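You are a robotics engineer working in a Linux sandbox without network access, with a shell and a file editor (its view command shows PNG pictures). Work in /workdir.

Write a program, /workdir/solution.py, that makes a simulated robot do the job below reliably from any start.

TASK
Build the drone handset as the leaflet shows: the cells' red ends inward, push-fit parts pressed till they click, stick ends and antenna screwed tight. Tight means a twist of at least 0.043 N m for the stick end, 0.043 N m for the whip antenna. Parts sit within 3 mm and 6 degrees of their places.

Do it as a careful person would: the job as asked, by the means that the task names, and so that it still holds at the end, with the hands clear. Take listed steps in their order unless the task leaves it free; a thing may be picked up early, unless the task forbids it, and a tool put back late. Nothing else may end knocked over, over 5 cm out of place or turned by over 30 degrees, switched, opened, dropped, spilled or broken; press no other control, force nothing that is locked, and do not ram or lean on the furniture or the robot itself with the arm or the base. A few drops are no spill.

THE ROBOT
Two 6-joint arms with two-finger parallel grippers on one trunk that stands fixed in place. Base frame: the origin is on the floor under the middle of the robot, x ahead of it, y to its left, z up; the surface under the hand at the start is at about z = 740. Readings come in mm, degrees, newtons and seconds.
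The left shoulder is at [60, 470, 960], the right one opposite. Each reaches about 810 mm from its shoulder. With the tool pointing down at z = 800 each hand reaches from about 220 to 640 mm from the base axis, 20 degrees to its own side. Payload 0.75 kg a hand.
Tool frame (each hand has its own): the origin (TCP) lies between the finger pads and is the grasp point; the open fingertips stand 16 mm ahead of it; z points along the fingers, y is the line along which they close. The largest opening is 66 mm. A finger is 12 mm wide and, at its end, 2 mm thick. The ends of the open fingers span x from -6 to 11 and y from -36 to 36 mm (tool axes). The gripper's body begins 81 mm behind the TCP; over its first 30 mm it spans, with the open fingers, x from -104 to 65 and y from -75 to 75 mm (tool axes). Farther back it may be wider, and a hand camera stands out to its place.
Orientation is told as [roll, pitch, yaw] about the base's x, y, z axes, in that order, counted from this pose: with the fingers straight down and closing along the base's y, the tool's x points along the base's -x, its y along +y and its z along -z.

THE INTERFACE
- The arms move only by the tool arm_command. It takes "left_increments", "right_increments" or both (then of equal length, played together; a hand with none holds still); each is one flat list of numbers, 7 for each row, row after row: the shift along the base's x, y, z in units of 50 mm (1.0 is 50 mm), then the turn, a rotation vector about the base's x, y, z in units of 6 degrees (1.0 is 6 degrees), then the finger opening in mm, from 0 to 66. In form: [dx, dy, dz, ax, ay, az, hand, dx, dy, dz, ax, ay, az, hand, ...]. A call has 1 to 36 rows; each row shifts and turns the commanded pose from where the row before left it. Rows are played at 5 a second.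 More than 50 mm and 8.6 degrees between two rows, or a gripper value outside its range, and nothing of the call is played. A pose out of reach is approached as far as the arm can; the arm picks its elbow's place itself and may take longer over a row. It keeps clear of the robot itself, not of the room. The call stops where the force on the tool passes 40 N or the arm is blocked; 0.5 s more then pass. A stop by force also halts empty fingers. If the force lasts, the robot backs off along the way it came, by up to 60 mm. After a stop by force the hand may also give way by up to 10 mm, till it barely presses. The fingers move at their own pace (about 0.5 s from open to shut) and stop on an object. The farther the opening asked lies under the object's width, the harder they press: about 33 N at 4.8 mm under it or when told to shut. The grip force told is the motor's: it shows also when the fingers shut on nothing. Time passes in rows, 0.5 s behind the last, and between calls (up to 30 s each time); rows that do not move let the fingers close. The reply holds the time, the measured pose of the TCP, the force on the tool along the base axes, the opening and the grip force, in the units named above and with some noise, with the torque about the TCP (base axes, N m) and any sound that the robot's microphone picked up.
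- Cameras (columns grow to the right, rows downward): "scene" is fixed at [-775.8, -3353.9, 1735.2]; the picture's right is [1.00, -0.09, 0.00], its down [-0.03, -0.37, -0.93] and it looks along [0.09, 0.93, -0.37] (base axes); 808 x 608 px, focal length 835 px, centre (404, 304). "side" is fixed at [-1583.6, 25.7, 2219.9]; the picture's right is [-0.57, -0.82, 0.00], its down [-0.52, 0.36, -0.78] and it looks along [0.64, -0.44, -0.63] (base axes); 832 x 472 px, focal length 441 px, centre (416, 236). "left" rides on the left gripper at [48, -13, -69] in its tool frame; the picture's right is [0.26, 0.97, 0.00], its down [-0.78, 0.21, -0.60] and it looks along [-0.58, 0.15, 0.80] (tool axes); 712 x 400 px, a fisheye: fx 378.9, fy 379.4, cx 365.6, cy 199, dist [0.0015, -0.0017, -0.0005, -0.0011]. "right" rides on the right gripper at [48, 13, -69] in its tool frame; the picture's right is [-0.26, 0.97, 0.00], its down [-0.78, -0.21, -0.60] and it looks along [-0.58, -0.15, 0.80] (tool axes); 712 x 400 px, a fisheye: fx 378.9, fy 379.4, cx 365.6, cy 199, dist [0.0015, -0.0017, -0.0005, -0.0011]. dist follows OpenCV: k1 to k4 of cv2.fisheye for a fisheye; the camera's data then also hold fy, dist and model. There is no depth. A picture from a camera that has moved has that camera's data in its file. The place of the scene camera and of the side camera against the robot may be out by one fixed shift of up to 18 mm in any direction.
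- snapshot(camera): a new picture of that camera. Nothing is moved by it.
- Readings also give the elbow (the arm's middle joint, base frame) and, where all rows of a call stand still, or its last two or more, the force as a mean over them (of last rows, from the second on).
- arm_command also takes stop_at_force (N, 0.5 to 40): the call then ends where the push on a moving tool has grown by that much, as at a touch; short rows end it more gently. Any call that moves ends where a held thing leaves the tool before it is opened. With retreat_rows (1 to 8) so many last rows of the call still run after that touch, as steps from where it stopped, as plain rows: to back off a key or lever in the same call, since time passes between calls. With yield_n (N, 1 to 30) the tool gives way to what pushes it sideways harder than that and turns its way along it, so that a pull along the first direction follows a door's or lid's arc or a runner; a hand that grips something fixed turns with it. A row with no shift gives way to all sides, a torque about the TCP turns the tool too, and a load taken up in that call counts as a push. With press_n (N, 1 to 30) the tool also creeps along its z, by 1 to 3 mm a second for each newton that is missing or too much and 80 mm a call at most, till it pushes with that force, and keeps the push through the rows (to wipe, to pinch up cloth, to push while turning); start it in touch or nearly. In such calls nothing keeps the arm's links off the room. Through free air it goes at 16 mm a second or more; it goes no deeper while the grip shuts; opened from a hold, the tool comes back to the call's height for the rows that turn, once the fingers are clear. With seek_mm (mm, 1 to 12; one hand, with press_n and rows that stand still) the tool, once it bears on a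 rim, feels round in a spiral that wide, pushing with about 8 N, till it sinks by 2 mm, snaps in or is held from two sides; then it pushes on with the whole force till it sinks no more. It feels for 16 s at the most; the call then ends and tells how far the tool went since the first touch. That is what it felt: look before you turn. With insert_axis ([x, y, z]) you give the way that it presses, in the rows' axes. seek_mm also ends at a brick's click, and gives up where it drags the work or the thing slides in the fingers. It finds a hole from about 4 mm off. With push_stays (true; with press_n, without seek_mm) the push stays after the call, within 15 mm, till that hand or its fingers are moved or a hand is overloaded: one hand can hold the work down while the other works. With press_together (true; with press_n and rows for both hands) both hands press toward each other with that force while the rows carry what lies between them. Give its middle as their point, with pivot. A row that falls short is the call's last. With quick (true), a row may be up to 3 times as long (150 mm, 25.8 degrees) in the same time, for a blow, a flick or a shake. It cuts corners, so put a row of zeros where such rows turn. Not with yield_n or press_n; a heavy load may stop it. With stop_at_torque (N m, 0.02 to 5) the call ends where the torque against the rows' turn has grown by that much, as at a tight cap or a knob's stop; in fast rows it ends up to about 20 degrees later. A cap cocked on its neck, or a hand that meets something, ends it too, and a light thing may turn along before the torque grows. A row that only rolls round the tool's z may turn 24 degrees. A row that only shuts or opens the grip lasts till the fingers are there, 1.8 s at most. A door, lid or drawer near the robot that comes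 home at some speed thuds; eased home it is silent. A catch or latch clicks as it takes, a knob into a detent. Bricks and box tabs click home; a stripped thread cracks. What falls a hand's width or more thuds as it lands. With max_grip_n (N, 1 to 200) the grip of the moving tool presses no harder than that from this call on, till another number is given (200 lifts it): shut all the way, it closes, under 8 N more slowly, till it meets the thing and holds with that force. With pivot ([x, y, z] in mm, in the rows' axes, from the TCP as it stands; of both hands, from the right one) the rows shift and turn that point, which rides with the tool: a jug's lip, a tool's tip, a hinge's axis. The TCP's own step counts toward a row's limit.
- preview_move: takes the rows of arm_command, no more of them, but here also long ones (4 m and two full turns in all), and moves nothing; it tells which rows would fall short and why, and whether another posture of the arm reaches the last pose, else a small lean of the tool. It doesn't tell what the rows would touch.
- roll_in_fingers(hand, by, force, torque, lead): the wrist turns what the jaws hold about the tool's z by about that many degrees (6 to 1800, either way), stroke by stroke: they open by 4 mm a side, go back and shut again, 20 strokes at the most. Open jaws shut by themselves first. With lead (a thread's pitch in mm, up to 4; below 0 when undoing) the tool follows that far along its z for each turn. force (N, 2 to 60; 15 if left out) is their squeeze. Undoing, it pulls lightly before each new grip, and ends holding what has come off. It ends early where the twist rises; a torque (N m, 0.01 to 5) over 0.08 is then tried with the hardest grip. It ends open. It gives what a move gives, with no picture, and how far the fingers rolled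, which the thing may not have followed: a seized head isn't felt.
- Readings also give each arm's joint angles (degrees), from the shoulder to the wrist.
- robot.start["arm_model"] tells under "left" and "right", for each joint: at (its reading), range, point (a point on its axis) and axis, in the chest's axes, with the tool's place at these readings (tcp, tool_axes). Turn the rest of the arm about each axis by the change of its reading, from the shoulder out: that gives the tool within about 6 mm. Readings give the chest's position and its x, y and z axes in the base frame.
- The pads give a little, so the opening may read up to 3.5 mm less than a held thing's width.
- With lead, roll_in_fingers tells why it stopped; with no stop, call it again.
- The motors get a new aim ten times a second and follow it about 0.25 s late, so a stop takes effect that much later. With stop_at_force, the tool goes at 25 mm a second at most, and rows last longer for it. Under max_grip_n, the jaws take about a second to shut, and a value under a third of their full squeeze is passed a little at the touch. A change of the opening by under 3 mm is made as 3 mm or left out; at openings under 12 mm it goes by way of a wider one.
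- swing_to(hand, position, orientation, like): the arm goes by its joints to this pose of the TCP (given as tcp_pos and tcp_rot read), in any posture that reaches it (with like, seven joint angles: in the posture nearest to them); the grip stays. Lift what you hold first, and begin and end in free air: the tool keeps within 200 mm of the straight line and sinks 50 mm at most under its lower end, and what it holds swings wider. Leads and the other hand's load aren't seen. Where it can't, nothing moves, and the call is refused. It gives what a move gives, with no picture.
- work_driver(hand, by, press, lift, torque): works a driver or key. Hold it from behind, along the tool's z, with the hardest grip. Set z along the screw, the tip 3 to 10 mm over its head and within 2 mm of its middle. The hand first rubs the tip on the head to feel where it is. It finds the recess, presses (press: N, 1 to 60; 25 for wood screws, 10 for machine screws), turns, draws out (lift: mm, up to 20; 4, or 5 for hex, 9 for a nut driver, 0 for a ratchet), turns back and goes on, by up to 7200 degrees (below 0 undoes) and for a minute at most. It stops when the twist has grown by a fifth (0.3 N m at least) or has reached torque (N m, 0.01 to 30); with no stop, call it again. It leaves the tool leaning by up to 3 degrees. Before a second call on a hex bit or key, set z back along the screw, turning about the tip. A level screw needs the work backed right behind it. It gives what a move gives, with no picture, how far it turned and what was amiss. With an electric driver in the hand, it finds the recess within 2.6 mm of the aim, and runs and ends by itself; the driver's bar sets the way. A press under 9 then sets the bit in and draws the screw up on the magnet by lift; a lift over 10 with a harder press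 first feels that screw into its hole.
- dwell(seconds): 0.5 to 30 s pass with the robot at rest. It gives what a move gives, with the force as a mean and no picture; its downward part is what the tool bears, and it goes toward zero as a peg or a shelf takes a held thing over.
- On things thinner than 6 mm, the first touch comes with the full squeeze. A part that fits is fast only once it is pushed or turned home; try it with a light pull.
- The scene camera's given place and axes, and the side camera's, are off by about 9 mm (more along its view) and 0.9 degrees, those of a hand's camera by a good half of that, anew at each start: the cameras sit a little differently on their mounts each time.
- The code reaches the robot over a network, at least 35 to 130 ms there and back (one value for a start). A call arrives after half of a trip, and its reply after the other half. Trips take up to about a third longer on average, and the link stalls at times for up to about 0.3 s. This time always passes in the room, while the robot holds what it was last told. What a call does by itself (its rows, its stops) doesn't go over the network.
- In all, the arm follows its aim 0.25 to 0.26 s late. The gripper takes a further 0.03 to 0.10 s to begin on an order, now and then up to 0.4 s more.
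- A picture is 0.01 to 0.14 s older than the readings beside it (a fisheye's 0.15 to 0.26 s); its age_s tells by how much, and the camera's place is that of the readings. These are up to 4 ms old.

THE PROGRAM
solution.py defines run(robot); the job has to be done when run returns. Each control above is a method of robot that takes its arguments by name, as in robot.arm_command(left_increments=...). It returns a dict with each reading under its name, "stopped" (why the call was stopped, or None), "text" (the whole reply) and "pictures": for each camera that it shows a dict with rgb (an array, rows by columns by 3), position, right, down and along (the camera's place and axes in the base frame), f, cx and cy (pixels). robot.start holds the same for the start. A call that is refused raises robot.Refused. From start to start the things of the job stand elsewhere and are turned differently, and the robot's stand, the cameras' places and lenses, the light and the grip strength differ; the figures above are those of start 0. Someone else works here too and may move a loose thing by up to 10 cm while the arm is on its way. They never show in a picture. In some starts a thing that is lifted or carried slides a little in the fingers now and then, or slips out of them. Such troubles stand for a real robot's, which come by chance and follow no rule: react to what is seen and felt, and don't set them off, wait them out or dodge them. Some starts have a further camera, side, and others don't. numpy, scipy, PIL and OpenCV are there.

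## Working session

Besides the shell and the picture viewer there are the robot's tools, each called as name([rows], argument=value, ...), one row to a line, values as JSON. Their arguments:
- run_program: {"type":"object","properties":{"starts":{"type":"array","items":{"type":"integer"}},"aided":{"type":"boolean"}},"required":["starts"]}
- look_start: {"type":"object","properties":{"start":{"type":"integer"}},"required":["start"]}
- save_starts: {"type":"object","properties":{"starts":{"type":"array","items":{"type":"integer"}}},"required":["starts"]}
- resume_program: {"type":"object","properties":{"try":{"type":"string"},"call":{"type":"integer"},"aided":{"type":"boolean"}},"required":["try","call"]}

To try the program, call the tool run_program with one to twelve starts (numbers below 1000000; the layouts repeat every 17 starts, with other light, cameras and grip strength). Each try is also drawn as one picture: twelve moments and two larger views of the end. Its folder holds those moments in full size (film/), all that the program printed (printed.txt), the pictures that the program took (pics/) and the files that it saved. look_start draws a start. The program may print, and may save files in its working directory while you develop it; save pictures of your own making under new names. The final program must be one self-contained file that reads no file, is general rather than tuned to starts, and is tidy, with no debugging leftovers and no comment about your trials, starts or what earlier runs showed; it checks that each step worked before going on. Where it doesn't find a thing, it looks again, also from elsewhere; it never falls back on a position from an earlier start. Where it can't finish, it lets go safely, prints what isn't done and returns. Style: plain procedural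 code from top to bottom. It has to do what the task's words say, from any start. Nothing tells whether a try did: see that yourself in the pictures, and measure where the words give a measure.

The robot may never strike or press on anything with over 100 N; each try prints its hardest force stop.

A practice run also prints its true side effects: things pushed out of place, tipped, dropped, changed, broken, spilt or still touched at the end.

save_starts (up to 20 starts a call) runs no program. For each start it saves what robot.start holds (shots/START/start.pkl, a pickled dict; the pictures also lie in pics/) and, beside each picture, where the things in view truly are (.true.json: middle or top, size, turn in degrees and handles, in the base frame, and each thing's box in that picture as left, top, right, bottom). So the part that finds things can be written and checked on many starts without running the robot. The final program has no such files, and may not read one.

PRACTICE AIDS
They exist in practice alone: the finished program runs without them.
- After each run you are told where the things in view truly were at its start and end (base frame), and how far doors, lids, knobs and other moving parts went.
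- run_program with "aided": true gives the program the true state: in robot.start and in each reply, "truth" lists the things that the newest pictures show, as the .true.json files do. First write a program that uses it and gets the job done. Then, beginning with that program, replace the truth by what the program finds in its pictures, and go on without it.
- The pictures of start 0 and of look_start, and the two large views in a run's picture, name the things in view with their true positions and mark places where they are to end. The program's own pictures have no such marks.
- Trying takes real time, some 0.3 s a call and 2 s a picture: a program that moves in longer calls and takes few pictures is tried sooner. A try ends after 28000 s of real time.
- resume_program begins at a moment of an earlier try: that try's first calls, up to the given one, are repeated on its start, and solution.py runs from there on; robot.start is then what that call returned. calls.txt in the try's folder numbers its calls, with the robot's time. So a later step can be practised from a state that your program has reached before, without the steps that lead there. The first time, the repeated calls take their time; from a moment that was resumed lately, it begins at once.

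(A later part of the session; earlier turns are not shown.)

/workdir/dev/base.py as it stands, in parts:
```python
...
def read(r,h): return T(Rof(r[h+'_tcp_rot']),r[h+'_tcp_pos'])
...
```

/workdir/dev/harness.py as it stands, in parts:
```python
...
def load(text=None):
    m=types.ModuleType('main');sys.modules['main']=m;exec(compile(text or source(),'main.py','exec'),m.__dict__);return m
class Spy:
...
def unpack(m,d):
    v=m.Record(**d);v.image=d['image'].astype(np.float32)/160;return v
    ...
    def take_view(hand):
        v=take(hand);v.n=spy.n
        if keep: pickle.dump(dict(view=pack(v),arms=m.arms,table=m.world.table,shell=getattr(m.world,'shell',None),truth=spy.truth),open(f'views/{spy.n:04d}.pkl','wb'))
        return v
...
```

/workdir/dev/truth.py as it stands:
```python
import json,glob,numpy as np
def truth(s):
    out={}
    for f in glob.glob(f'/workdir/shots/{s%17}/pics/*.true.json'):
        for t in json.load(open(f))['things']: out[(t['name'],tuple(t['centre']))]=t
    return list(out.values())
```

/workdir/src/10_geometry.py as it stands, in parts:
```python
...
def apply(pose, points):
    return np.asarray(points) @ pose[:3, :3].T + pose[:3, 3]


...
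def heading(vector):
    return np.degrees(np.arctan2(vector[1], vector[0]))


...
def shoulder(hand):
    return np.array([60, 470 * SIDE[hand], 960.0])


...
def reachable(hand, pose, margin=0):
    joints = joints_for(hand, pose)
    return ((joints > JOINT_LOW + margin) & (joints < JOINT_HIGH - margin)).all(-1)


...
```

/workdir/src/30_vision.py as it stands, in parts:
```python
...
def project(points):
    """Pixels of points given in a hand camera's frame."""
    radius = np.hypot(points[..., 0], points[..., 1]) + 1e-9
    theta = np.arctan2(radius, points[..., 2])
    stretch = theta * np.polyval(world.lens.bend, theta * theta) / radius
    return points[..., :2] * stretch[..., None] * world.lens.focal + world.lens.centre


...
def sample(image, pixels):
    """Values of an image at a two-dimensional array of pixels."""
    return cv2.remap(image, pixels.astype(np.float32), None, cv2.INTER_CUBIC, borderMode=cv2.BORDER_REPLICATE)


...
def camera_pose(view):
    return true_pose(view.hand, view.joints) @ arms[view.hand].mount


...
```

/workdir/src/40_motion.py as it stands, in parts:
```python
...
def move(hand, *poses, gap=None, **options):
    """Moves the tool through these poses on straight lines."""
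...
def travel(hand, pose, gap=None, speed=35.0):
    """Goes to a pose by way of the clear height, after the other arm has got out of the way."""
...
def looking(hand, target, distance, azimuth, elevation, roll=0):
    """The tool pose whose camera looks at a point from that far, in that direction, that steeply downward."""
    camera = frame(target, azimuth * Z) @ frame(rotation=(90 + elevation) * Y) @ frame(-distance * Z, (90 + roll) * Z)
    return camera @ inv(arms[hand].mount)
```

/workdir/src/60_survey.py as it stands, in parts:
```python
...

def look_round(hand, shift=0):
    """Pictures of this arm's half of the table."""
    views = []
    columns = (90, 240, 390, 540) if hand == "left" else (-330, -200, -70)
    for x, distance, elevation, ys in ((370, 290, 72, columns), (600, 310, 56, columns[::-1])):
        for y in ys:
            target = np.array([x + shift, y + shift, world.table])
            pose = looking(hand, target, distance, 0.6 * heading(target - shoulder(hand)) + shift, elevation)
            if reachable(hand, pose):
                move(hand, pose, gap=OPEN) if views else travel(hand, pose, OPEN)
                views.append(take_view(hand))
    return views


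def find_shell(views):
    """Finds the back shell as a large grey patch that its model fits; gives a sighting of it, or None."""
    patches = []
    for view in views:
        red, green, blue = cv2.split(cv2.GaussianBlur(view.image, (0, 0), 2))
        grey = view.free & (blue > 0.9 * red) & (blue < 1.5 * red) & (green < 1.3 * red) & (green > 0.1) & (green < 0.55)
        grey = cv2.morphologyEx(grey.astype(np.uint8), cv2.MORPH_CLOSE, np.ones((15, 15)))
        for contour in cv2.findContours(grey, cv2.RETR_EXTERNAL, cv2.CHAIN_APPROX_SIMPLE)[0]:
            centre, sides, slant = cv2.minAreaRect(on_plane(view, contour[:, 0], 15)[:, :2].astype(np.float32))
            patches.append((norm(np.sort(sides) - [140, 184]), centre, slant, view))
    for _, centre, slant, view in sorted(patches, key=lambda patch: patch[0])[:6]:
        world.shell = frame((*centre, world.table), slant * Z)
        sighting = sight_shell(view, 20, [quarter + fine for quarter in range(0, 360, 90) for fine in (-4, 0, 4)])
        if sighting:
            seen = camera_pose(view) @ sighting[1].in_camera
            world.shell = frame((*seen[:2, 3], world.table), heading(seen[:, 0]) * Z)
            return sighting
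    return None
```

```bash
cd /workdir && python3 - <<'E'
import sys;sys.path.insert(0,'dev')
from truth import *
for s in range(17):
    T=truth(s);out=[]
    for t in T:
        c=np.array(t['centre']);r,sy=min((np.hypot(c[0]-60,c[1]-y),y) for y in (470,-470))
        if r>640:
            az=np.degrees(np.arctan2(c[1]-sy,c[0]-60));out.append(f"{t['name']} r{r:.0f} {c[:2].astype(int)} rel{(t['yaw']-az+90)%180-90:.0f} t{t['tilt']}")
    odd=[f"{t['name']} t{t['tilt']} z{t['centre'][2]}" for t in T if t['tilt'] not in (0,90) or (t['tilt']==90 and t['name'] not in('toggle switch','stick end'))]
    print(s,len(T),out,'ODD',odd)
print(json.load(open('shots/7/pics/000_right.true.json'))['things'][0])
E
```

```text
0 16 ['trim knob r678 [587  44] rel-76 t0'] ODD []
1 16 ['round speaker r658 [ 691 -284] rel-47 t0', 'trim knob r714 [ 682 -120] rel-20 t0', 'stick end r712 [ 730 -230] rel-10 t90', 'toggle switch r733 [652 -38] rel-12 t90', 'toggle switch r715 [642  55] rel67 t90'] ODD []
2 16 ['display r680 [ 707 -261] rel87 t0'] ODD ['toggle switch t68 z756.0']
3 16 ['round cell r653 [633 156] rel-44 t0', 'stick end r690 [594 -33] rel-72 t90', 'toggle switch r650 [ 680 -276] rel76 t90', 'toggle switch r688 [591  33] rel26 t90'] ODD []
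4 16 ['stick gimbal r716 [622  26] rel44 t0', 'stick end r700 [604 -30] rel-25 t90', 'trim knob r688 [ 663 -138] rel-70 t0', 'toggle switch r716 [ 716 -183] rel4 t90'] ODD []
5 16 ['round cell r693 [629 -75] rel50 t0', 'round cell r668 [599  76] rel-57 t0', 'stick end r688 [573  11] rel77 t90'] ODD []
6 16 ['trim knob r700 [ 707 -204] rel-39 t0'] ODD ['toggle switch t108 z749.0']
7 16 ['stick end r675 [655 151] rel46 t90', 'trim knob r716 [ 745 -260] rel-86 t0', 'stick end r695 [622 -61] rel68 t90'] ODD ['toggle switch t85 z749.0', 'toggle switch t109 z749.0']
8 16 ['round cell r690 [650 112] rel59 t0', 'toggle switch r641 [ 684 -322] rel54 t90', 'toggle switch r682 [ 667 -160] rel88 t90'] ODD []
9 16 ['round cell r651 [590  92] rel44 t0', 'toggle switch r649 [ 645 -188] rel54 t90'] ODD []
10 16 ['cooling fan r718 [640 -46] rel-66 t0', 'trim knob r670 [ 673 -199] rel-18 t0', 'toggle switch r664 [ 703 -305] rel45 t90'] ODD []
11 16 ['stick end r718 [635 -40] rel-56 t90', 'toggle switch r661 [527  -2] rel49 t90'] ODD []
12 16 ['round cell r713 [604   9] rel29 t0', 'display r686 [ 679 -175] rel-26 t0', 'toggle switch r646 [614 137] rel56 t90'] ODD []
13 16 [] ODD []
14 16 ['round cell r645 [ 676 -279] rel75 t0', 'radio module r703 [638  70] rel55 t0', 'trim knob r665 [ 649 -161] rel26 t0', 'toggle switch r699 [624 -57] rel7 t90'] ODD []
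15 16 ['round cell r644 [590 104] rel-10 t0', 'trim knob r694 [ 687 -173] rel-3 t0', 'stick end r671 [552  14] rel-19 t90'] ODD []
16 16 ['toggle switch r701 [644 -82] rel14 t90', 'toggle switch r671 [ 644 -140] rel-84 t90'] ODD ['stick end t65 z750.0']
{'name': 'main board', 'centre': [394.0, 436.0, 746.0], 'size': [44.0, 76.0, 12.0], 'yaw': -144.0, 'tilt': 0, 'foot_top_z': [740.0, 751.0], 'box': [760, 20, 778, 60]}
```

```bash
cd /workdir && cat runs/012_start7/solution.py && cat > dev/surv.py <<'E'
import sys;sys.path.insert(0,'/workdir/dev')
from harness import *
from truth import truth
def survey(s,m=None):
    m=m or load();d=sorted(glob.glob(f'/workdir/runs/*_start{s}/survey.pkl'))[-1][:-11]
    cp=pickle.load(open(d+'/cp_cal.pkl','rb'));vars(m.world).update(cp['world']);m.arms.update(cp['arms'])
    for a in m.arms.values(): a.shift=getattr(a,'shift',np.zeros(3))
    return m,pickle.load(open(d+'/survey.pkl','rb'))
E
python3 - <<'E'
import sys;sys.path.insert(0,'/workdir/dev')
from surv import *
m,S=survey(7);print(type(S),len(S), S.keys() if isinstance(S,dict) else type(S[0]))
E
```

```text
import sys;sys.path.insert(0,'/workdir/dev')
from harness import *
def run(robot):
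    m=load();spy=Spy(robot);instrument(m,spy);t=time.process_time()
    m.begin(spy);views=[]
    for h in m.HANDS: m.find_mount(h)
    for h in ('right','left'): views+=m.look_round(h)
    s=[m.find_shell(views)]
    m.adjust(s)
    for h in ('left','right'): m.calibrate(h,s)
    R=np.array([m.untwist(m.inv(m.camera_pose(v)@f.in_camera)@m.world.shell) for v,f,w in s])
    print(len(s),'rms',np.sqrt((R**2).mean(0)),'table',round(m.world.table,1),m.world.shell[:2,3],round(m.heading(m.world.shell[:,0]),1),'cpu',round(time.process_time()-t))
    print(*[m.arms[h].offsets for h in m.HANDS])
    pickle.dump([pack(v) for v in views+[x[0] for x in s[1:]]],open('survey.pkl','wb'));checkpoint(m,spy,'cal')
<class 'list'> 31 <class 'dict'>
```

```bash
cd /workdir && cat > /tmp/mos.py <<'E'
import sys;sys.path.insert(0,'/workdir/dev')
from surv import *
s=int(sys.argv[1]);m,S=survey(s);V=[unpack(m,d) for d in S]
globals().update({k:v for k,v in vars(m).items() if not k.startswith('__')})
xs,ys=np.meshgrid(np.arange(850,200,-.75),np.arange(680,-520,-.75),indexing='ij');P=np.dstack([xs,ys,0*xs+world.table+5])
best=np.zeros(xs.shape);im=np.zeros(xs.shape+(3,));cnt=np.zeros(xs.shape)
for v in V[:14]:
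    c=camera_pose(v);p=apply(inv(c),P);u=project(p);ok=(p[...,2]>0)&(cv2.remap(v.free.astype(np.uint8),u.astype(np.float32),None,0)>0)
    d=norm(p,axis=2);q=ok*(c[2,3]-world.table)/d**3;cnt+=ok&(d<480);w=q>best;best[w]=q[w];im[w]=sample(v.image,u)[w]
cv2.imwrite('v/a.jpg',(255*np.clip(im[...,::-1],0,1)**.8).astype(np.uint8),[1,90]);cv2.imwrite('v/b.png',cv2.resize((cnt*40).astype(np.uint8),None,fx=.4,fy=.4))
print([v.hand[0] for v in V])
E
python3 /tmp/mos.py 7
```

```text
['r', 'r', 'r', 'r', 'r', 'r', 'l', 'l', 'l', 'l', 'l', 'l', 'l', 'l', 'l', 'l', 'l', 'l', 'l', 'l', 'l', 'l', 'l', 'l', 'l', 'r', 'r', 'r', 'r', 'r', 'r']
```

View /workdir/v/a.jpg

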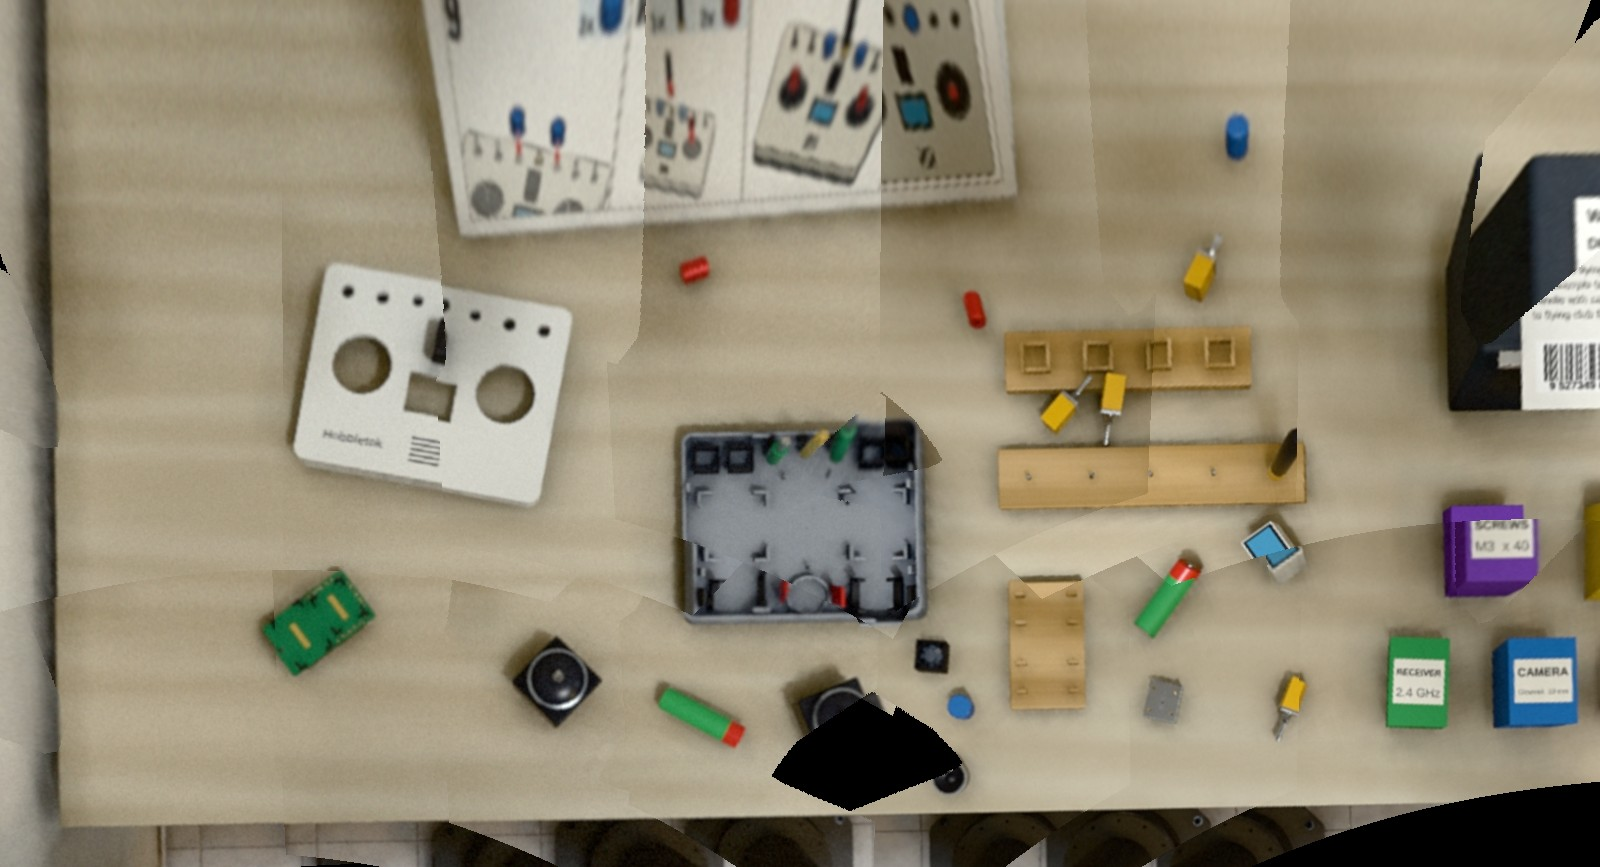

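View /workdir/v/b.png

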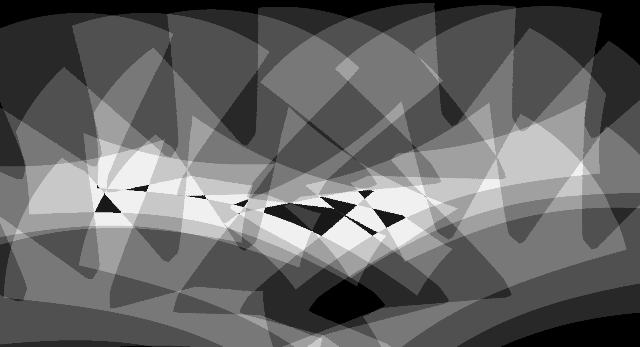

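```bash
cd /workdir && python3 - <<'E'
import re
p='src/60_survey.py';s=open(p).read()
a=s.index('def look_round');b=s.index('def find_shell')
s=s[:a]+'''def survey_poses(hand, shift=0):
    """Tool poses from which the camera sees this arm's half of the table."""
    columns = (560, 420, 280, 150, 30) if hand == "left" else (-340, -220, -100, 0)
    poses = []
    for x, distance, elevation, ys in ((320, 270, 74, columns), (470, 270, 70, columns[::-1]), (630, 310, 54, columns)):
        for y in ys:
            target = np.array([x + shift, y + shift, world.table])
            choices = [looking(hand, target, distance, 0.6 * heading(target - shoulder(hand)) + shift, elevation - less)
                       for less in range(0, 20, 4)]
            poses += [pose for pose in choices if reachable(hand, pose, 2)][:1]
    return poses


def look_round(hand, shift=0):
    """Pictures of this arm's half of the table."""
    views = []
    for pose in survey_poses(hand, shift):
        move(hand, pose, gap=OPEN) if views else travel(hand, pose, OPEN)
        views.append(take_view(hand))
    return views


'''+s[b:]
open(p,'w').write(s)
E
cat > /tmp/cov.py <<'E'
import sys;sys.path.insert(0,'/workdir/dev')
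from surv import *
m,S=survey(7);globals().update({k:v for k,v in vars(m).items() if not k.startswith('__')})
free={d['hand']:d['free'] for d in S}
xs,ys=np.meshgrid(np.arange(800,220,-2.),np.arange(680,-480,-2.),indexing='ij');P=np.dstack([xs,ys,0*xs+world.table+5]);cnt=np.zeros(xs.shape)
for h in HANDS:
    ps=survey_poses(h);print(h,len(ps),[p[:3,3].round().tolist() for p in ps])
    for pose in ps:
        c=pose@arms[h].mount;p=apply(inv(c),P);u=project(p);ok=(p[...,2]>0)&(cv2.remap(free[h].astype(np.uint8),u.astype(np.float32),None,0)>0);cnt+=ok&(norm(p,axis=2)<420)
cv2.imwrite('v/b.png',cv2.resize(np.array([[0,0,0],[0,0,255],[0,200,255],[0,255,0],[255,255,255]],np.uint8)[np.minimum(cnt,4).astype(int)],None,fx=1.3,fy=1.3))
E
python3 /tmp/cov.py
```

```text
left 15 [[270.0, 551.0, 902.0], [269.0, 427.0, 902.0], [273.0, 300.0, 902.0], [276.0, 177.0, 902.0], [279.0, 61.0, 902.0], [406.0, 66.0, 894.0], [413.0, 175.0, 898.0], [410.0, 297.0, 898.0], [408.0, 426.0, 898.0], [408.0, 553.0, 898.0], [503.0, 549.0, 907.0], [502.0, 428.0, 907.0], [505.0, 306.0, 907.0], [508.0, 190.0, 907.0], [502.0, 84.0, 898.0]]
right 12 [[275.0, -357.0, 910.0], [279.0, -245.0, 910.0], [282.0, -129.0, 910.0], [284.0, -31.0, 910.0], [400.0, -44.0, 896.0], [418.0, -129.0, 906.0], [415.0, -243.0, 906.0], [412.0, -355.0, 906.0], [505.0, -361.0, 916.0], [508.0, -255.0, 916.0], [512.0, -147.0, 916.0], [494.0, -64.0, 896.0]]
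```

View /workdir/v/b.png

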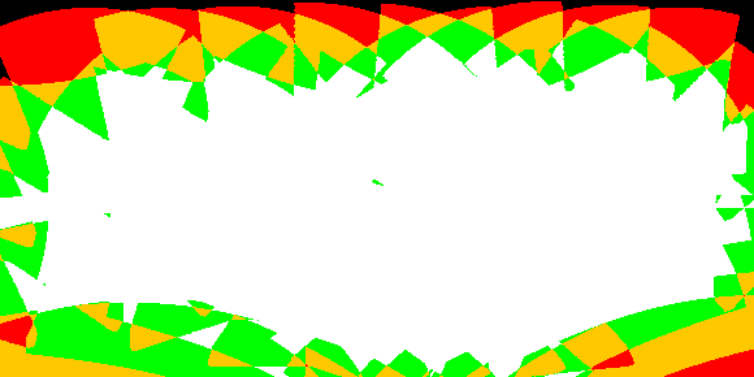

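```bash
cd /workdir && cp runs/012_start7/solution.py solution.py && sed -i "s/instrument(m,spy);/instrument(m,spy,False);/" solution.py
```

```text
(no output)
```

run_program(starts=[1,2,5,7,8,16], aided=true)

```text
start 1: the program ran to its end; ended at 133 s after 91 calls; force stops 0; side effects: none; picture: runs/023_start1/film.png
truly, at the start (base frame, mm): main board middle [374.0, 482.0, 746.0], turned -11.0 degrees; round speaker middle [691.0, -284.0, 745.0], turned -31.0 degrees; round cell middle [380.0, 150.0, 749.0], turned 60.0 degrees; stick gimbal middle [480.0, 434.0, 763.0], turned 31.0 degrees; round cell middle [409.0, -235.0, 757.0], turned -108.0 degrees; stick gimbal middle [389.0, 286.0, 763.0], turned -8.0 degrees; radio module middle [364.0, 47.0, 747.0], turned 93.0 degrees; cooling fan middle [405.0, -241.0, 744.0], turned -25.0 degrees; display middle [466.0, -227.0, 750.0], turned 55.0 degrees; stick end middle [470.0, -329.0, 746.0], turned -44.0 degrees; trim knob middle [682.0, -120.0, 747.0], turned -171.0 degrees; stick end middle [730.0, -230.0, 746.0], turned 10.0 degrees; trim knob middle [570.0, -338.0, 747.0], turned -154.0 degrees; toggle switch middle [652.0, -38.0, 747.0], turned -156.0 degrees; toggle switch middle [425.0, -69.0, 747.0], turned 103.0 degrees; toggle switch middle [642.0, 55.0, 747.0], turned -148.0 degrees
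truly, at the end (base frame, mm): main board middle [374.0, 482.0, 746.0], turned -11.0 degrees; round speaker middle [691.0, -284.0, 745.0], turned -31.0 degrees; round cell middle [380.0, 150.0, 749.0], turned 60.0 degrees; stick gimbal middle [480.0, 434.0, 763.0], turned 31.0 degrees; round cell middle [409.0, -235.0, 757.0], turned -108.0 degrees; stick gimbal middle [389.0, 286.0, 763.0], turned -8.0 degrees; radio module middle [364.0, 47.0, 747.0], turned 93.0 degrees; display middle [466.0, -227.0, 750.0], turned 55.0 degrees; trim knob middle [682.0, -120.0, 747.0], turned -171.0 degrees; stick end middle [730.0, -230.0, 746.0], turned 10.0 degrees; trim knob middle [570.0, -338.0, 747.0], turned -154.0 degrees; toggle switch middle [652.0, -38.0, 747.0], turned -156.0 degrees; toggle switch middle [425.0, -69.0, 747.0], turned 103.0 degrees; toggle switch middle [642.0, 55.0, 747.0], turned -148.0 degrees; toggle switch middle [355.0, -83.0, 747.0], turned -108.0 degrees; handset front shell middle [635.0, 355.0, 755.0], turned -2.0 degrees
14 rms [0.14 0.1  0.04 0.26 0.38 0.32] table 739.8 [510.36  69.78] -90.1 cpu 18
[-0.85  0.3   0.16  3.01 -0.32  0.09] [ 0.91  0.14 -0.08 -3.11  1.09 -3.6 ]

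start 2: the program ran to its end; ended at 129 s after 91 calls; force stops 0; side effects: none; picture: runs/023_start2/film.png
truly, at the start (base frame, mm): main board middle [467.0, 473.0, 746.0], turned 71.0 degrees; round speaker middle [476.0, -357.0, 745.0], turned 165.0 degrees; round cell middle [383.0, 69.0, 749.0], turned 57.0 degrees; stick gimbal middle [356.0, 218.0, 763.0], turned 19.0 degrees; round cell middle [349.0, 146.0, 749.0], turned -35.0 degrees; stick gimbal middle [346.0, 317.0, 763.0], turned -111.0 degrees; radio module middle [476.0, -269.0, 747.0], turned -142.0 degrees; cooling fan middle [330.0, -189.0, 744.0], turned -83.0 degrees; display middle [707.0, -261.0, 750.0], turned -75.0 degrees; stick end middle [403.0, 128.0, 746.0], turned 148.0 degrees; trim knob middle [465.0, -80.0, 747.0], turned 51.0 degrees; stick end middle [579.0, -229.0, 746.0], turned -14.0 degrees; trim knob middle [415.0, -293.0, 747.0], turned -52.0 degrees; toggle switch middle [335.0, -177.0, 756.0], turned 97.0 degrees; toggle switch middle [326.0, -87.0, 747.0], turned -116.0 degrees; toggle switch middle [407.0, -150.0, 747.0], turned -35.0 degrees
truly, at the end (base frame, mm): main board middle [467.0, 473.0, 746.0], turned 71.0 degrees; round cell middle [383.0, 69.0, 749.0], turned 57.0 degrees; stick gimbal middle [356.0, 218.0, 763.0], turned 19.0 degrees; round cell middle [349.0, 146.0, 749.0], turned -35.0 degrees; stick gimbal middle [346.0, 317.0, 763.0], turned -111.0 degrees; radio module middle [476.0, -269.0, 747.0], turned -142.0 degrees; display middle [707.0, -261.0, 750.0], turned -75.0 degrees; stick end middle [403.0, 128.0, 746.0], turned 148.0 degrees; trim knob middle [465.0, -80.0, 747.0], turned 51.0 degrees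; stick end middle [579.0, -229.0, 746.0], turned -14.0 degrees; toggle switch middle [326.0, -87.0, 747.0], turned -116.0 degrees; toggle switch middle [407.0, -150.0, 747.0], turned -35.0 degrees; toggle switch middle [481.0, -183.0, 747.0], turned -125.0 degrees; handset front shell middle [548.0, 306.0, 755.0], turned -74.0 degrees; whip antenna middle [545.0, -284.0, 786.0], turned -90.0 degrees; cell rest middle [369.0, -35.0, 746.0], turned -75.0 degrees
14 rms [0.11 0.11 0.06 0.39 0.19 0.34] table 740.0 [507.34  69.43] -90.1 cpu 19
[-0.49  0.07  0.04  0.92 -0.13  1.38] [ 0.42  0.07 -0.18 -0.7  -0.39 -0.75]

start 5: the program ran to its end; ended at 166 s after 102 calls; force stops 0; side effects: none; picture: runs/023_start5/film.png
truly, at the start (base frame, mm): main board middle [590.0, 298.0, 746.0], turned -3.0 degrees; round speaker middle [407.0, -189.0, 745.0], turned -96.0 degrees; round cell middle [629.0, -75.0, 749.0], turned -95.0 degrees; stick gimbal middle [398.0, 409.0, 763.0], turned -99.0 degrees; round cell middle [599.0, 76.0, 749.0], turned 87.0 degrees; stick gimbal middle [327.0, 201.0, 763.0], turned -180.0 degrees; radio module middle [393.0, -2.0, 747.0], turned 92.0 degrees; cooling fan middle [426.0, -275.0, 744.0], turned -91.0 degrees; display middle [489.0, -300.0, 750.0], turned -114.0 degrees; stick end middle [261.0, -212.0, 746.0], turned -167.0 degrees; trim knob middle [281.0, -27.0, 747.0], turned -73.0 degrees; stick end middle [573.0, 11.0, 746.0], turned 35.0 degrees; trim knob middle [316.0, -197.0, 747.0], turned -172.0 degrees; toggle switch middle [336.0, 26.0, 747.0], turned -178.0 degrees; toggle switch middle [556.0, -288.0, 747.0], turned 97.0 degrees; toggle switch middle [327.0, 71.0, 747.0], turned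 151.0 degrees
truly, at the end (base frame, mm): main board middle [590.0, 298.0, 746.0], turned -3.0 degrees; round cell middle [629.0, -75.0, 749.0], turned -95.0 degrees; stick gimbal middle [398.0, 409.0, 763.0], turned -99.0 degrees; round cell middle [599.0, 76.0, 749.0], turned 87.0 degrees; stick gimbal middle [327.0, 201.0, 763.0], turned -180.0 degrees; radio module middle [393.0, -2.0, 747.0], turned 92.0 degrees; display middle [489.0, -300.0, 750.0], turned -114.0 degrees; trim knob middle [281.0, -27.0, 747.0], turned -73.0 degrees; stick end middle [573.0, 11.0, 746.0], turned 35.0 degrees; toggle switch middle [336.0, 26.0, 747.0], turned -178.0 degrees; toggle switch middle [556.0, -288.0, 747.0], turned 97.0 degrees; toggle switch middle [327.0, 71.0, 747.0], turned 151.0 degrees; toggle switch middle [307.0, -118.0, 747.0], turned -20.0 degrees; handset front shell middle [605.0, 435.0, 755.0], turned 2.0 degrees; whip antenna middle [493.0, -224.0, 786.0], turned -87.0 degrees; cell rest middle [370.0, -60.0, 746.0], turned -90.0 degrees
19 rms [0.18 0.16 0.04 0.27 0.35 0.31] table 739.3 [460.86 119.29] -89.8 cpu 23
[ 1.45 -0.   -0.37 -4.01 -0.72  1.71] [-0.8   0.3   0.    1.74 -0.28  0.86]

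start 7: the program ran to its end; ended at 165 s after 102 calls; force stops 0; side effects: none; picture: runs/023_start7/film.png
truly, at the start (base frame, mm): main board middle [394.0, 436.0, 746.0], turned -144.0 degrees; round speaker middle [273.0, -37.0, 745.0], turned 30.0 degrees; round cell middle [320.0, 149.0, 749.0], turned -119.0 degrees; stick gimbal middle [317.0, 53.0, 763.0], turned -159.0 degrees; round cell middle [403.0, -203.0, 749.0], turned -37.0 degrees; stick gimbal middle [346.0, 259.0, 763.0], turned 135.0 degrees; radio module middle [325.0, -197.0, 747.0], turned 167.0 degrees; cooling fan middle [363.0, -24.0, 744.0], turned -95.0 degrees; display middle [435.0, -285.0, 750.0], turned 35.0 degrees; stick end middle [655.0, 151.0, 746.0], turned -162.0 degrees; trim knob middle [745.0, -260.0, 747.0], turned 111.0 degrees; stick end middle [622.0, -61.0, 746.0], turned 104.0 degrees; trim knob middle [324.0, -46.0, 747.0], turned 142.0 degrees; toggle switch middle [316.0, -290.0, 747.0], turned -22.0 degrees; toggle switch middle [551.0, -131.0, 749.0], turned 137.0 degrees; toggle switch middle [543.0, -161.0, 749.0], turned -180.0 degrees
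truly, at the end (base frame, mm): main board middle [394.0, 436.0, 746.0], turned -144.0 degrees; round speaker middle [273.0, -37.0, 745.0], turned 30.0 degrees; round cell middle [320.0, 149.0, 749.0], turned -119.0 degrees; stick gimbal middle [317.0, 53.0, 763.0], turned -159.0 degrees; round cell middle [403.0, -203.0, 749.0], turned -37.0 degrees; stick gimbal middle [346.0, 259.0, 763.0], turned 135.0 degrees; radio module middle [325.0, -197.0, 747.0], turned 167.0 degrees; cooling fan middle [363.0, -24.0, 744.0], turned -95.0 degrees; display middle [435.0, -285.0, 750.0], turned 35.0 degrees; stick end middle [655.0, 151.0, 746.0], turned -162.0 degrees; trim knob middle [745.0, -260.0, 747.0], turned 111.0 degrees; stick end middle [622.0, -61.0, 746.0], turned 104.0 degrees; trim knob middle [324.0, -46.0, 747.0], turned 142.0 degrees; toggle switch middle [316.0, -290.0, 747.0], turned -22.0 degrees; toggle switch middle [551.0, -131.0, 749.0], turned 137.0 degrees; toggle switch middle [543.0, -161.0, 749.0], turned -180.0 degrees
19 rms [0.19 0.18 0.09 0.49 0.39 0.45] table 739.7 [460.39  68.32] -89.9 cpu 23
[-0.97 -0.04  0.37  3.29  2.96 -2.95] [ 0.34  0.3   0.27 -1.35 -1.52  1.32]

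start 8: the program ran to its end; ended at 129 s after 91 calls; force stops 0; side effects: none; picture: runs/023_start8/film.png
truly, at the start (base frame, mm): main board middle [484.0, 489.0, 746.0], turned -10.0 degrees; round speaker middle [404.0, -274.0, 745.0], turned -100.0 degrees; round cell middle [416.0, 238.0, 749.0], turned 122.0 degrees; stick gimbal middle [434.0, 377.0, 763.0], turned 29.0 degrees; round cell middle [650.0, 112.0, 749.0], turned 28.0 degrees; stick gimbal middle [321.0, 418.0, 763.0], turned -80.0 degrees; radio module middle [380.0, 56.0, 747.0], turned -141.0 degrees; cooling fan middle [359.0, -50.0, 744.0], turned 0.0 degrees; display middle [349.0, -244.0, 750.0], turned 13.0 degrees; stick end middle [484.0, -207.0, 746.0], turned 154.0 degrees; trim knob middle [343.0, -307.0, 747.0], turned -19.0 degrees; stick end middle [628.0, -389.0, 746.0], turned 21.0 degrees; trim knob middle [388.0, -333.0, 747.0], turned -15.0 degrees; toggle switch middle [539.0, -366.0, 747.0], turned 33.0 degrees; toggle switch middle [684.0, -322.0, 747.0], turned -113.0 degrees; toggle switch middle [667.0, -160.0, 747.0], turned -65.0 degrees
truly, at the end (base frame, mm): main board middle [484.0, 489.0, 746.0], turned -10.0 degrees; round cell middle [416.0, 238.0, 749.0], turned 122.0 degrees; stick gimbal middle [434.0, 377.0, 763.0], turned 29.0 degrees; round cell middle [650.0, 112.0, 749.0], turned 28.0 degrees; stick gimbal middle [321.0, 418.0, 763.0], turned -80.0 degrees; radio module middle [380.0, 56.0, 747.0], turned -141.0 degrees; cooling fan middle [359.0, -50.0, 744.0], turned 0.0 degrees; display middle [349.0, -244.0, 750.0], turned 13.0 degrees; stick end middle [484.0, -207.0, 746.0], turned 154.0 degrees;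 toggle switch middle [539.0, -366.0, 747.0], turned 33.0 degrees; toggle switch middle [684.0, -322.0, 747.0], turned -113.0 degrees; toggle switch middle [667.0, -160.0, 747.0], turned -65.0 degrees; toggle switch middle [401.0, -195.0, 747.0], turned -99.0 degrees; handset front shell middle [650.0, 453.0, 755.0], turned 103.0 degrees; whip antenna middle [565.0, -295.0, 786.0], turned -87.0 degrees; cell rest middle [420.0, -110.0, 746.0], turned -90.0 degrees
14 rms [0.09 0.14 0.05 0.21 0.3  0.27] table 739.2 [508.62  69.67] -89.8 cpu 18
[ 1.29 -0.11 -0.75 -4.27  1.02 -0.54] [-0.22  0.36  0.15  0.75  0.52  1.49]

start 16: the program ran to its end; ended at 151 s after 96 calls; force stops 0; side effects: none; picture: runs/023_start16/film.png
truly, at the start (base frame, mm): main board middle [358.0, 371.0, 746.0], turned 11.0 degrees; round speaker middle [284.0, 84.0, 745.0], turned -115.0 degrees; round cell middle [356.0, -84.0, 749.0], turned -12.0 degrees; stick gimbal middle [505.0, 391.0, 763.0], turned 23.0 degrees; round cell middle [601.0, 164.0, 749.0], turned 29.0 degrees; stick gimbal middle [352.0, 554.0, 763.0], turned -15.0 degrees; radio module middle [337.0, 176.0, 747.0], turned 49.0 degrees; cooling fan middle [369.0, 85.0, 744.0], turned -15.0 degrees; display middle [322.0, -172.0, 750.0], turned -72.0 degrees; stick end middle [400.0, -12.0, 750.0], turned -137.0 degrees; trim knob middle [277.0, -87.0, 747.0], turned -115.0 degrees; stick end middle [300.0, 300.0, 746.0], turned 47.0 degrees; trim knob middle [372.0, -134.0, 747.0], turned 85.0 degrees; toggle switch middle [644.0, -82.0, 747.0], turned 48.0 degrees; toggle switch middle [438.0, -148.0, 747.0], turned -121.0 degrees; toggle switch middle [644.0, -140.0, 747.0], turned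 -55.0 degrees
truly, at the end (base frame, mm): main board middle [358.0, 371.0, 746.0], turned 11.0 degrees; round speaker middle [284.0, 84.0, 745.0], turned -115.0 degrees; round cell middle [356.0, -84.0, 749.0], turned -12.0 degrees; stick gimbal middle [505.0, 391.0, 763.0], turned 23.0 degrees; round cell middle [601.0, 164.0, 749.0], turned 29.0 degrees; stick gimbal middle [352.0, 554.0, 763.0], turned -15.0 degrees; radio module middle [337.0, 176.0, 747.0], turned 49.0 degrees; cooling fan middle [369.0, 85.0, 744.0], turned -15.0 degrees; display middle [322.0, -172.0, 750.0], turned -72.0 degrees; stick end middle [400.0, -12.0, 750.0], turned -137.0 degrees; trim knob middle [277.0, -87.0, 747.0], turned -115.0 degrees; stick end middle [300.0, 300.0, 746.0], turned 47.0 degrees; trim knob middle [372.0, -134.0, 747.0], turned 85.0 degrees; toggle switch middle [644.0, -82.0, 747.0], turned 48.0 degrees; toggle switch middle [644.0, -140.0, 747.0], turned -55.0 degrees; toggle switch middle [449.0, -76.0, 747.0], turned -93.0 degrees
16 rms [0.15 0.17 0.03 0.41 0.23 0.4 ] table 740.2 [460.67 219.45] -89.9 cpu 20
[-0.67  0.11  0.07  2.44 -1.02  0.5 ] [ 0.84  0.43 -0.13 -2.98 -0.82 -3.82]
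```

```bash
cd /workdir; for d in runs/023*; do echo $d; cat $d/printed.txt | cut -c1-200; tail -1 $d/trace.txt; done; du -sh runs; df -h . | tail -1
```

```text
runs/023_start1
14 rms [0.14 0.1  0.04 0.26 0.38 0.32] table 739.8 [510.36  69.78] -90.1 cpu 18
[-0.85  0.3   0.16  3.01 -0.32  0.09] [ 0.91  0.14 -0.08 -3.11  1.09 -3.6 ]
[91] CHECKPOINT cal
runs/023_start16
16 rms [0.15 0.17 0.03 0.41 0.23 0.4 ] table 740.2 [460.67 219.45] -89.9 cpu 20
[-0.67  0.11  0.07  2.44 -1.02  0.5 ] [ 0.84  0.43 -0.13 -2.98 -0.82 -3.82]
[96] CHECKPOINT cal
runs/023_start2
14 rms [0.11 0.11 0.06 0.39 0.19 0.34] table 740.0 [507.34  69.43] -90.1 cpu 19
[-0.49  0.07  0.04  0.92 -0.13  1.38] [ 0.42  0.07 -0.18 -0.7  -0.39 -0.75]
[91] CHECKPOINT cal
runs/023_start5
19 rms [0.18 0.16 0.04 0.27 0.35 0.31] table 739.3 [460.86 119.29] -89.8 cpu 23
[ 1.45 -0.   -0.37 -4.01 -0.72  1.71] [-0.8   0.3   0.    1.74 -0.28  0.86]
[102] CHECKPOINT cal
runs/023_start7
19 rms [0.19 0.18 0.09 0.49 0.39 0.45] table 739.7 [460.39  68.32] -89.9 cpu 23
[-0.97 -0.04  0.37  3.29  2.96 -2.95] [ 0.34  0.3   0.27 -1.35 -1.52  1.32]
[102] CHECKPOINT cal
runs/023_start8
14 rms [0.09 0.14 0.05 0.21 0.3  0.27] table 739.2 [508.62  69.67] -89.8 cpu 18
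[ 1.29 -0.11 -0.75 -4.27  1.02 -0.54] [-0.22  0.36  0.15  0.75  0.52  1.49]
[91] CHECKPOINT cal
2.0G	runs
/dev/vda        252G  3.9G   78G   5% /
```

```bash
cd /workdir && cat > /tmp/cls.py <<'E'
import sys;sys.path.insert(0,'/workdir/dev')
from surv import *
def classes(image):
    r,g,b=cv2.split(image+0.03);warm,cool=np.log(r/g),np.log(b/g);light=np.maximum(np.maximum(r,g),b)-.03
    rules=[('red',(warm>.65)&(cool>-.8)&(light>.18)),('green',(warm<-.35)&(cool<-.1)&(light>.14)),('blue',(warm<-.3)&(cool>=-.1)&(light>.2)),('yellow',(cool<-1.05)&(light>.25)),
      ('dark',light<.2),('wood',(cool<-.45)&(warm>.14)),('table',(cool<-.125)&(cool>-.5)&(np.abs(warm-.09)<.1)),('white',(light>.66)&(np.abs(cool)<.2)),('grey',(np.abs(warm)<.2)&(np.abs(cool)<.25))]
    return np.select([x for _,x in rules],range(len(rules)),len(rules))
pal=np.array([(0,0,255),(0,200,0),(255,0,0),(0,255,255),(0,0,0),(0,110,200),(150,190,190),(255,255,255),(110,110,110),(255,0,255)],np.uint8)
rows=[]
for s,k in eval(sys.argv[1]):
    m,S=survey(s);v=unpack(m,S[k]);c=pal[classes(cv2.GaussianBlur(v.image,(0,0),.8))];c[~v.free]=(60,0,60)
    rows.append(np.hstack([(255*np.clip(v.image[...,::-1],0,1)**.8).astype(np.uint8),c])[::-1,::-1])
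cv2.imwrite('v/a.png',np.vstack(rows))
E
python3 /tmp/cls.py "[(1,6),(2,6),(5,5)]"
```

```text
(no output)
```

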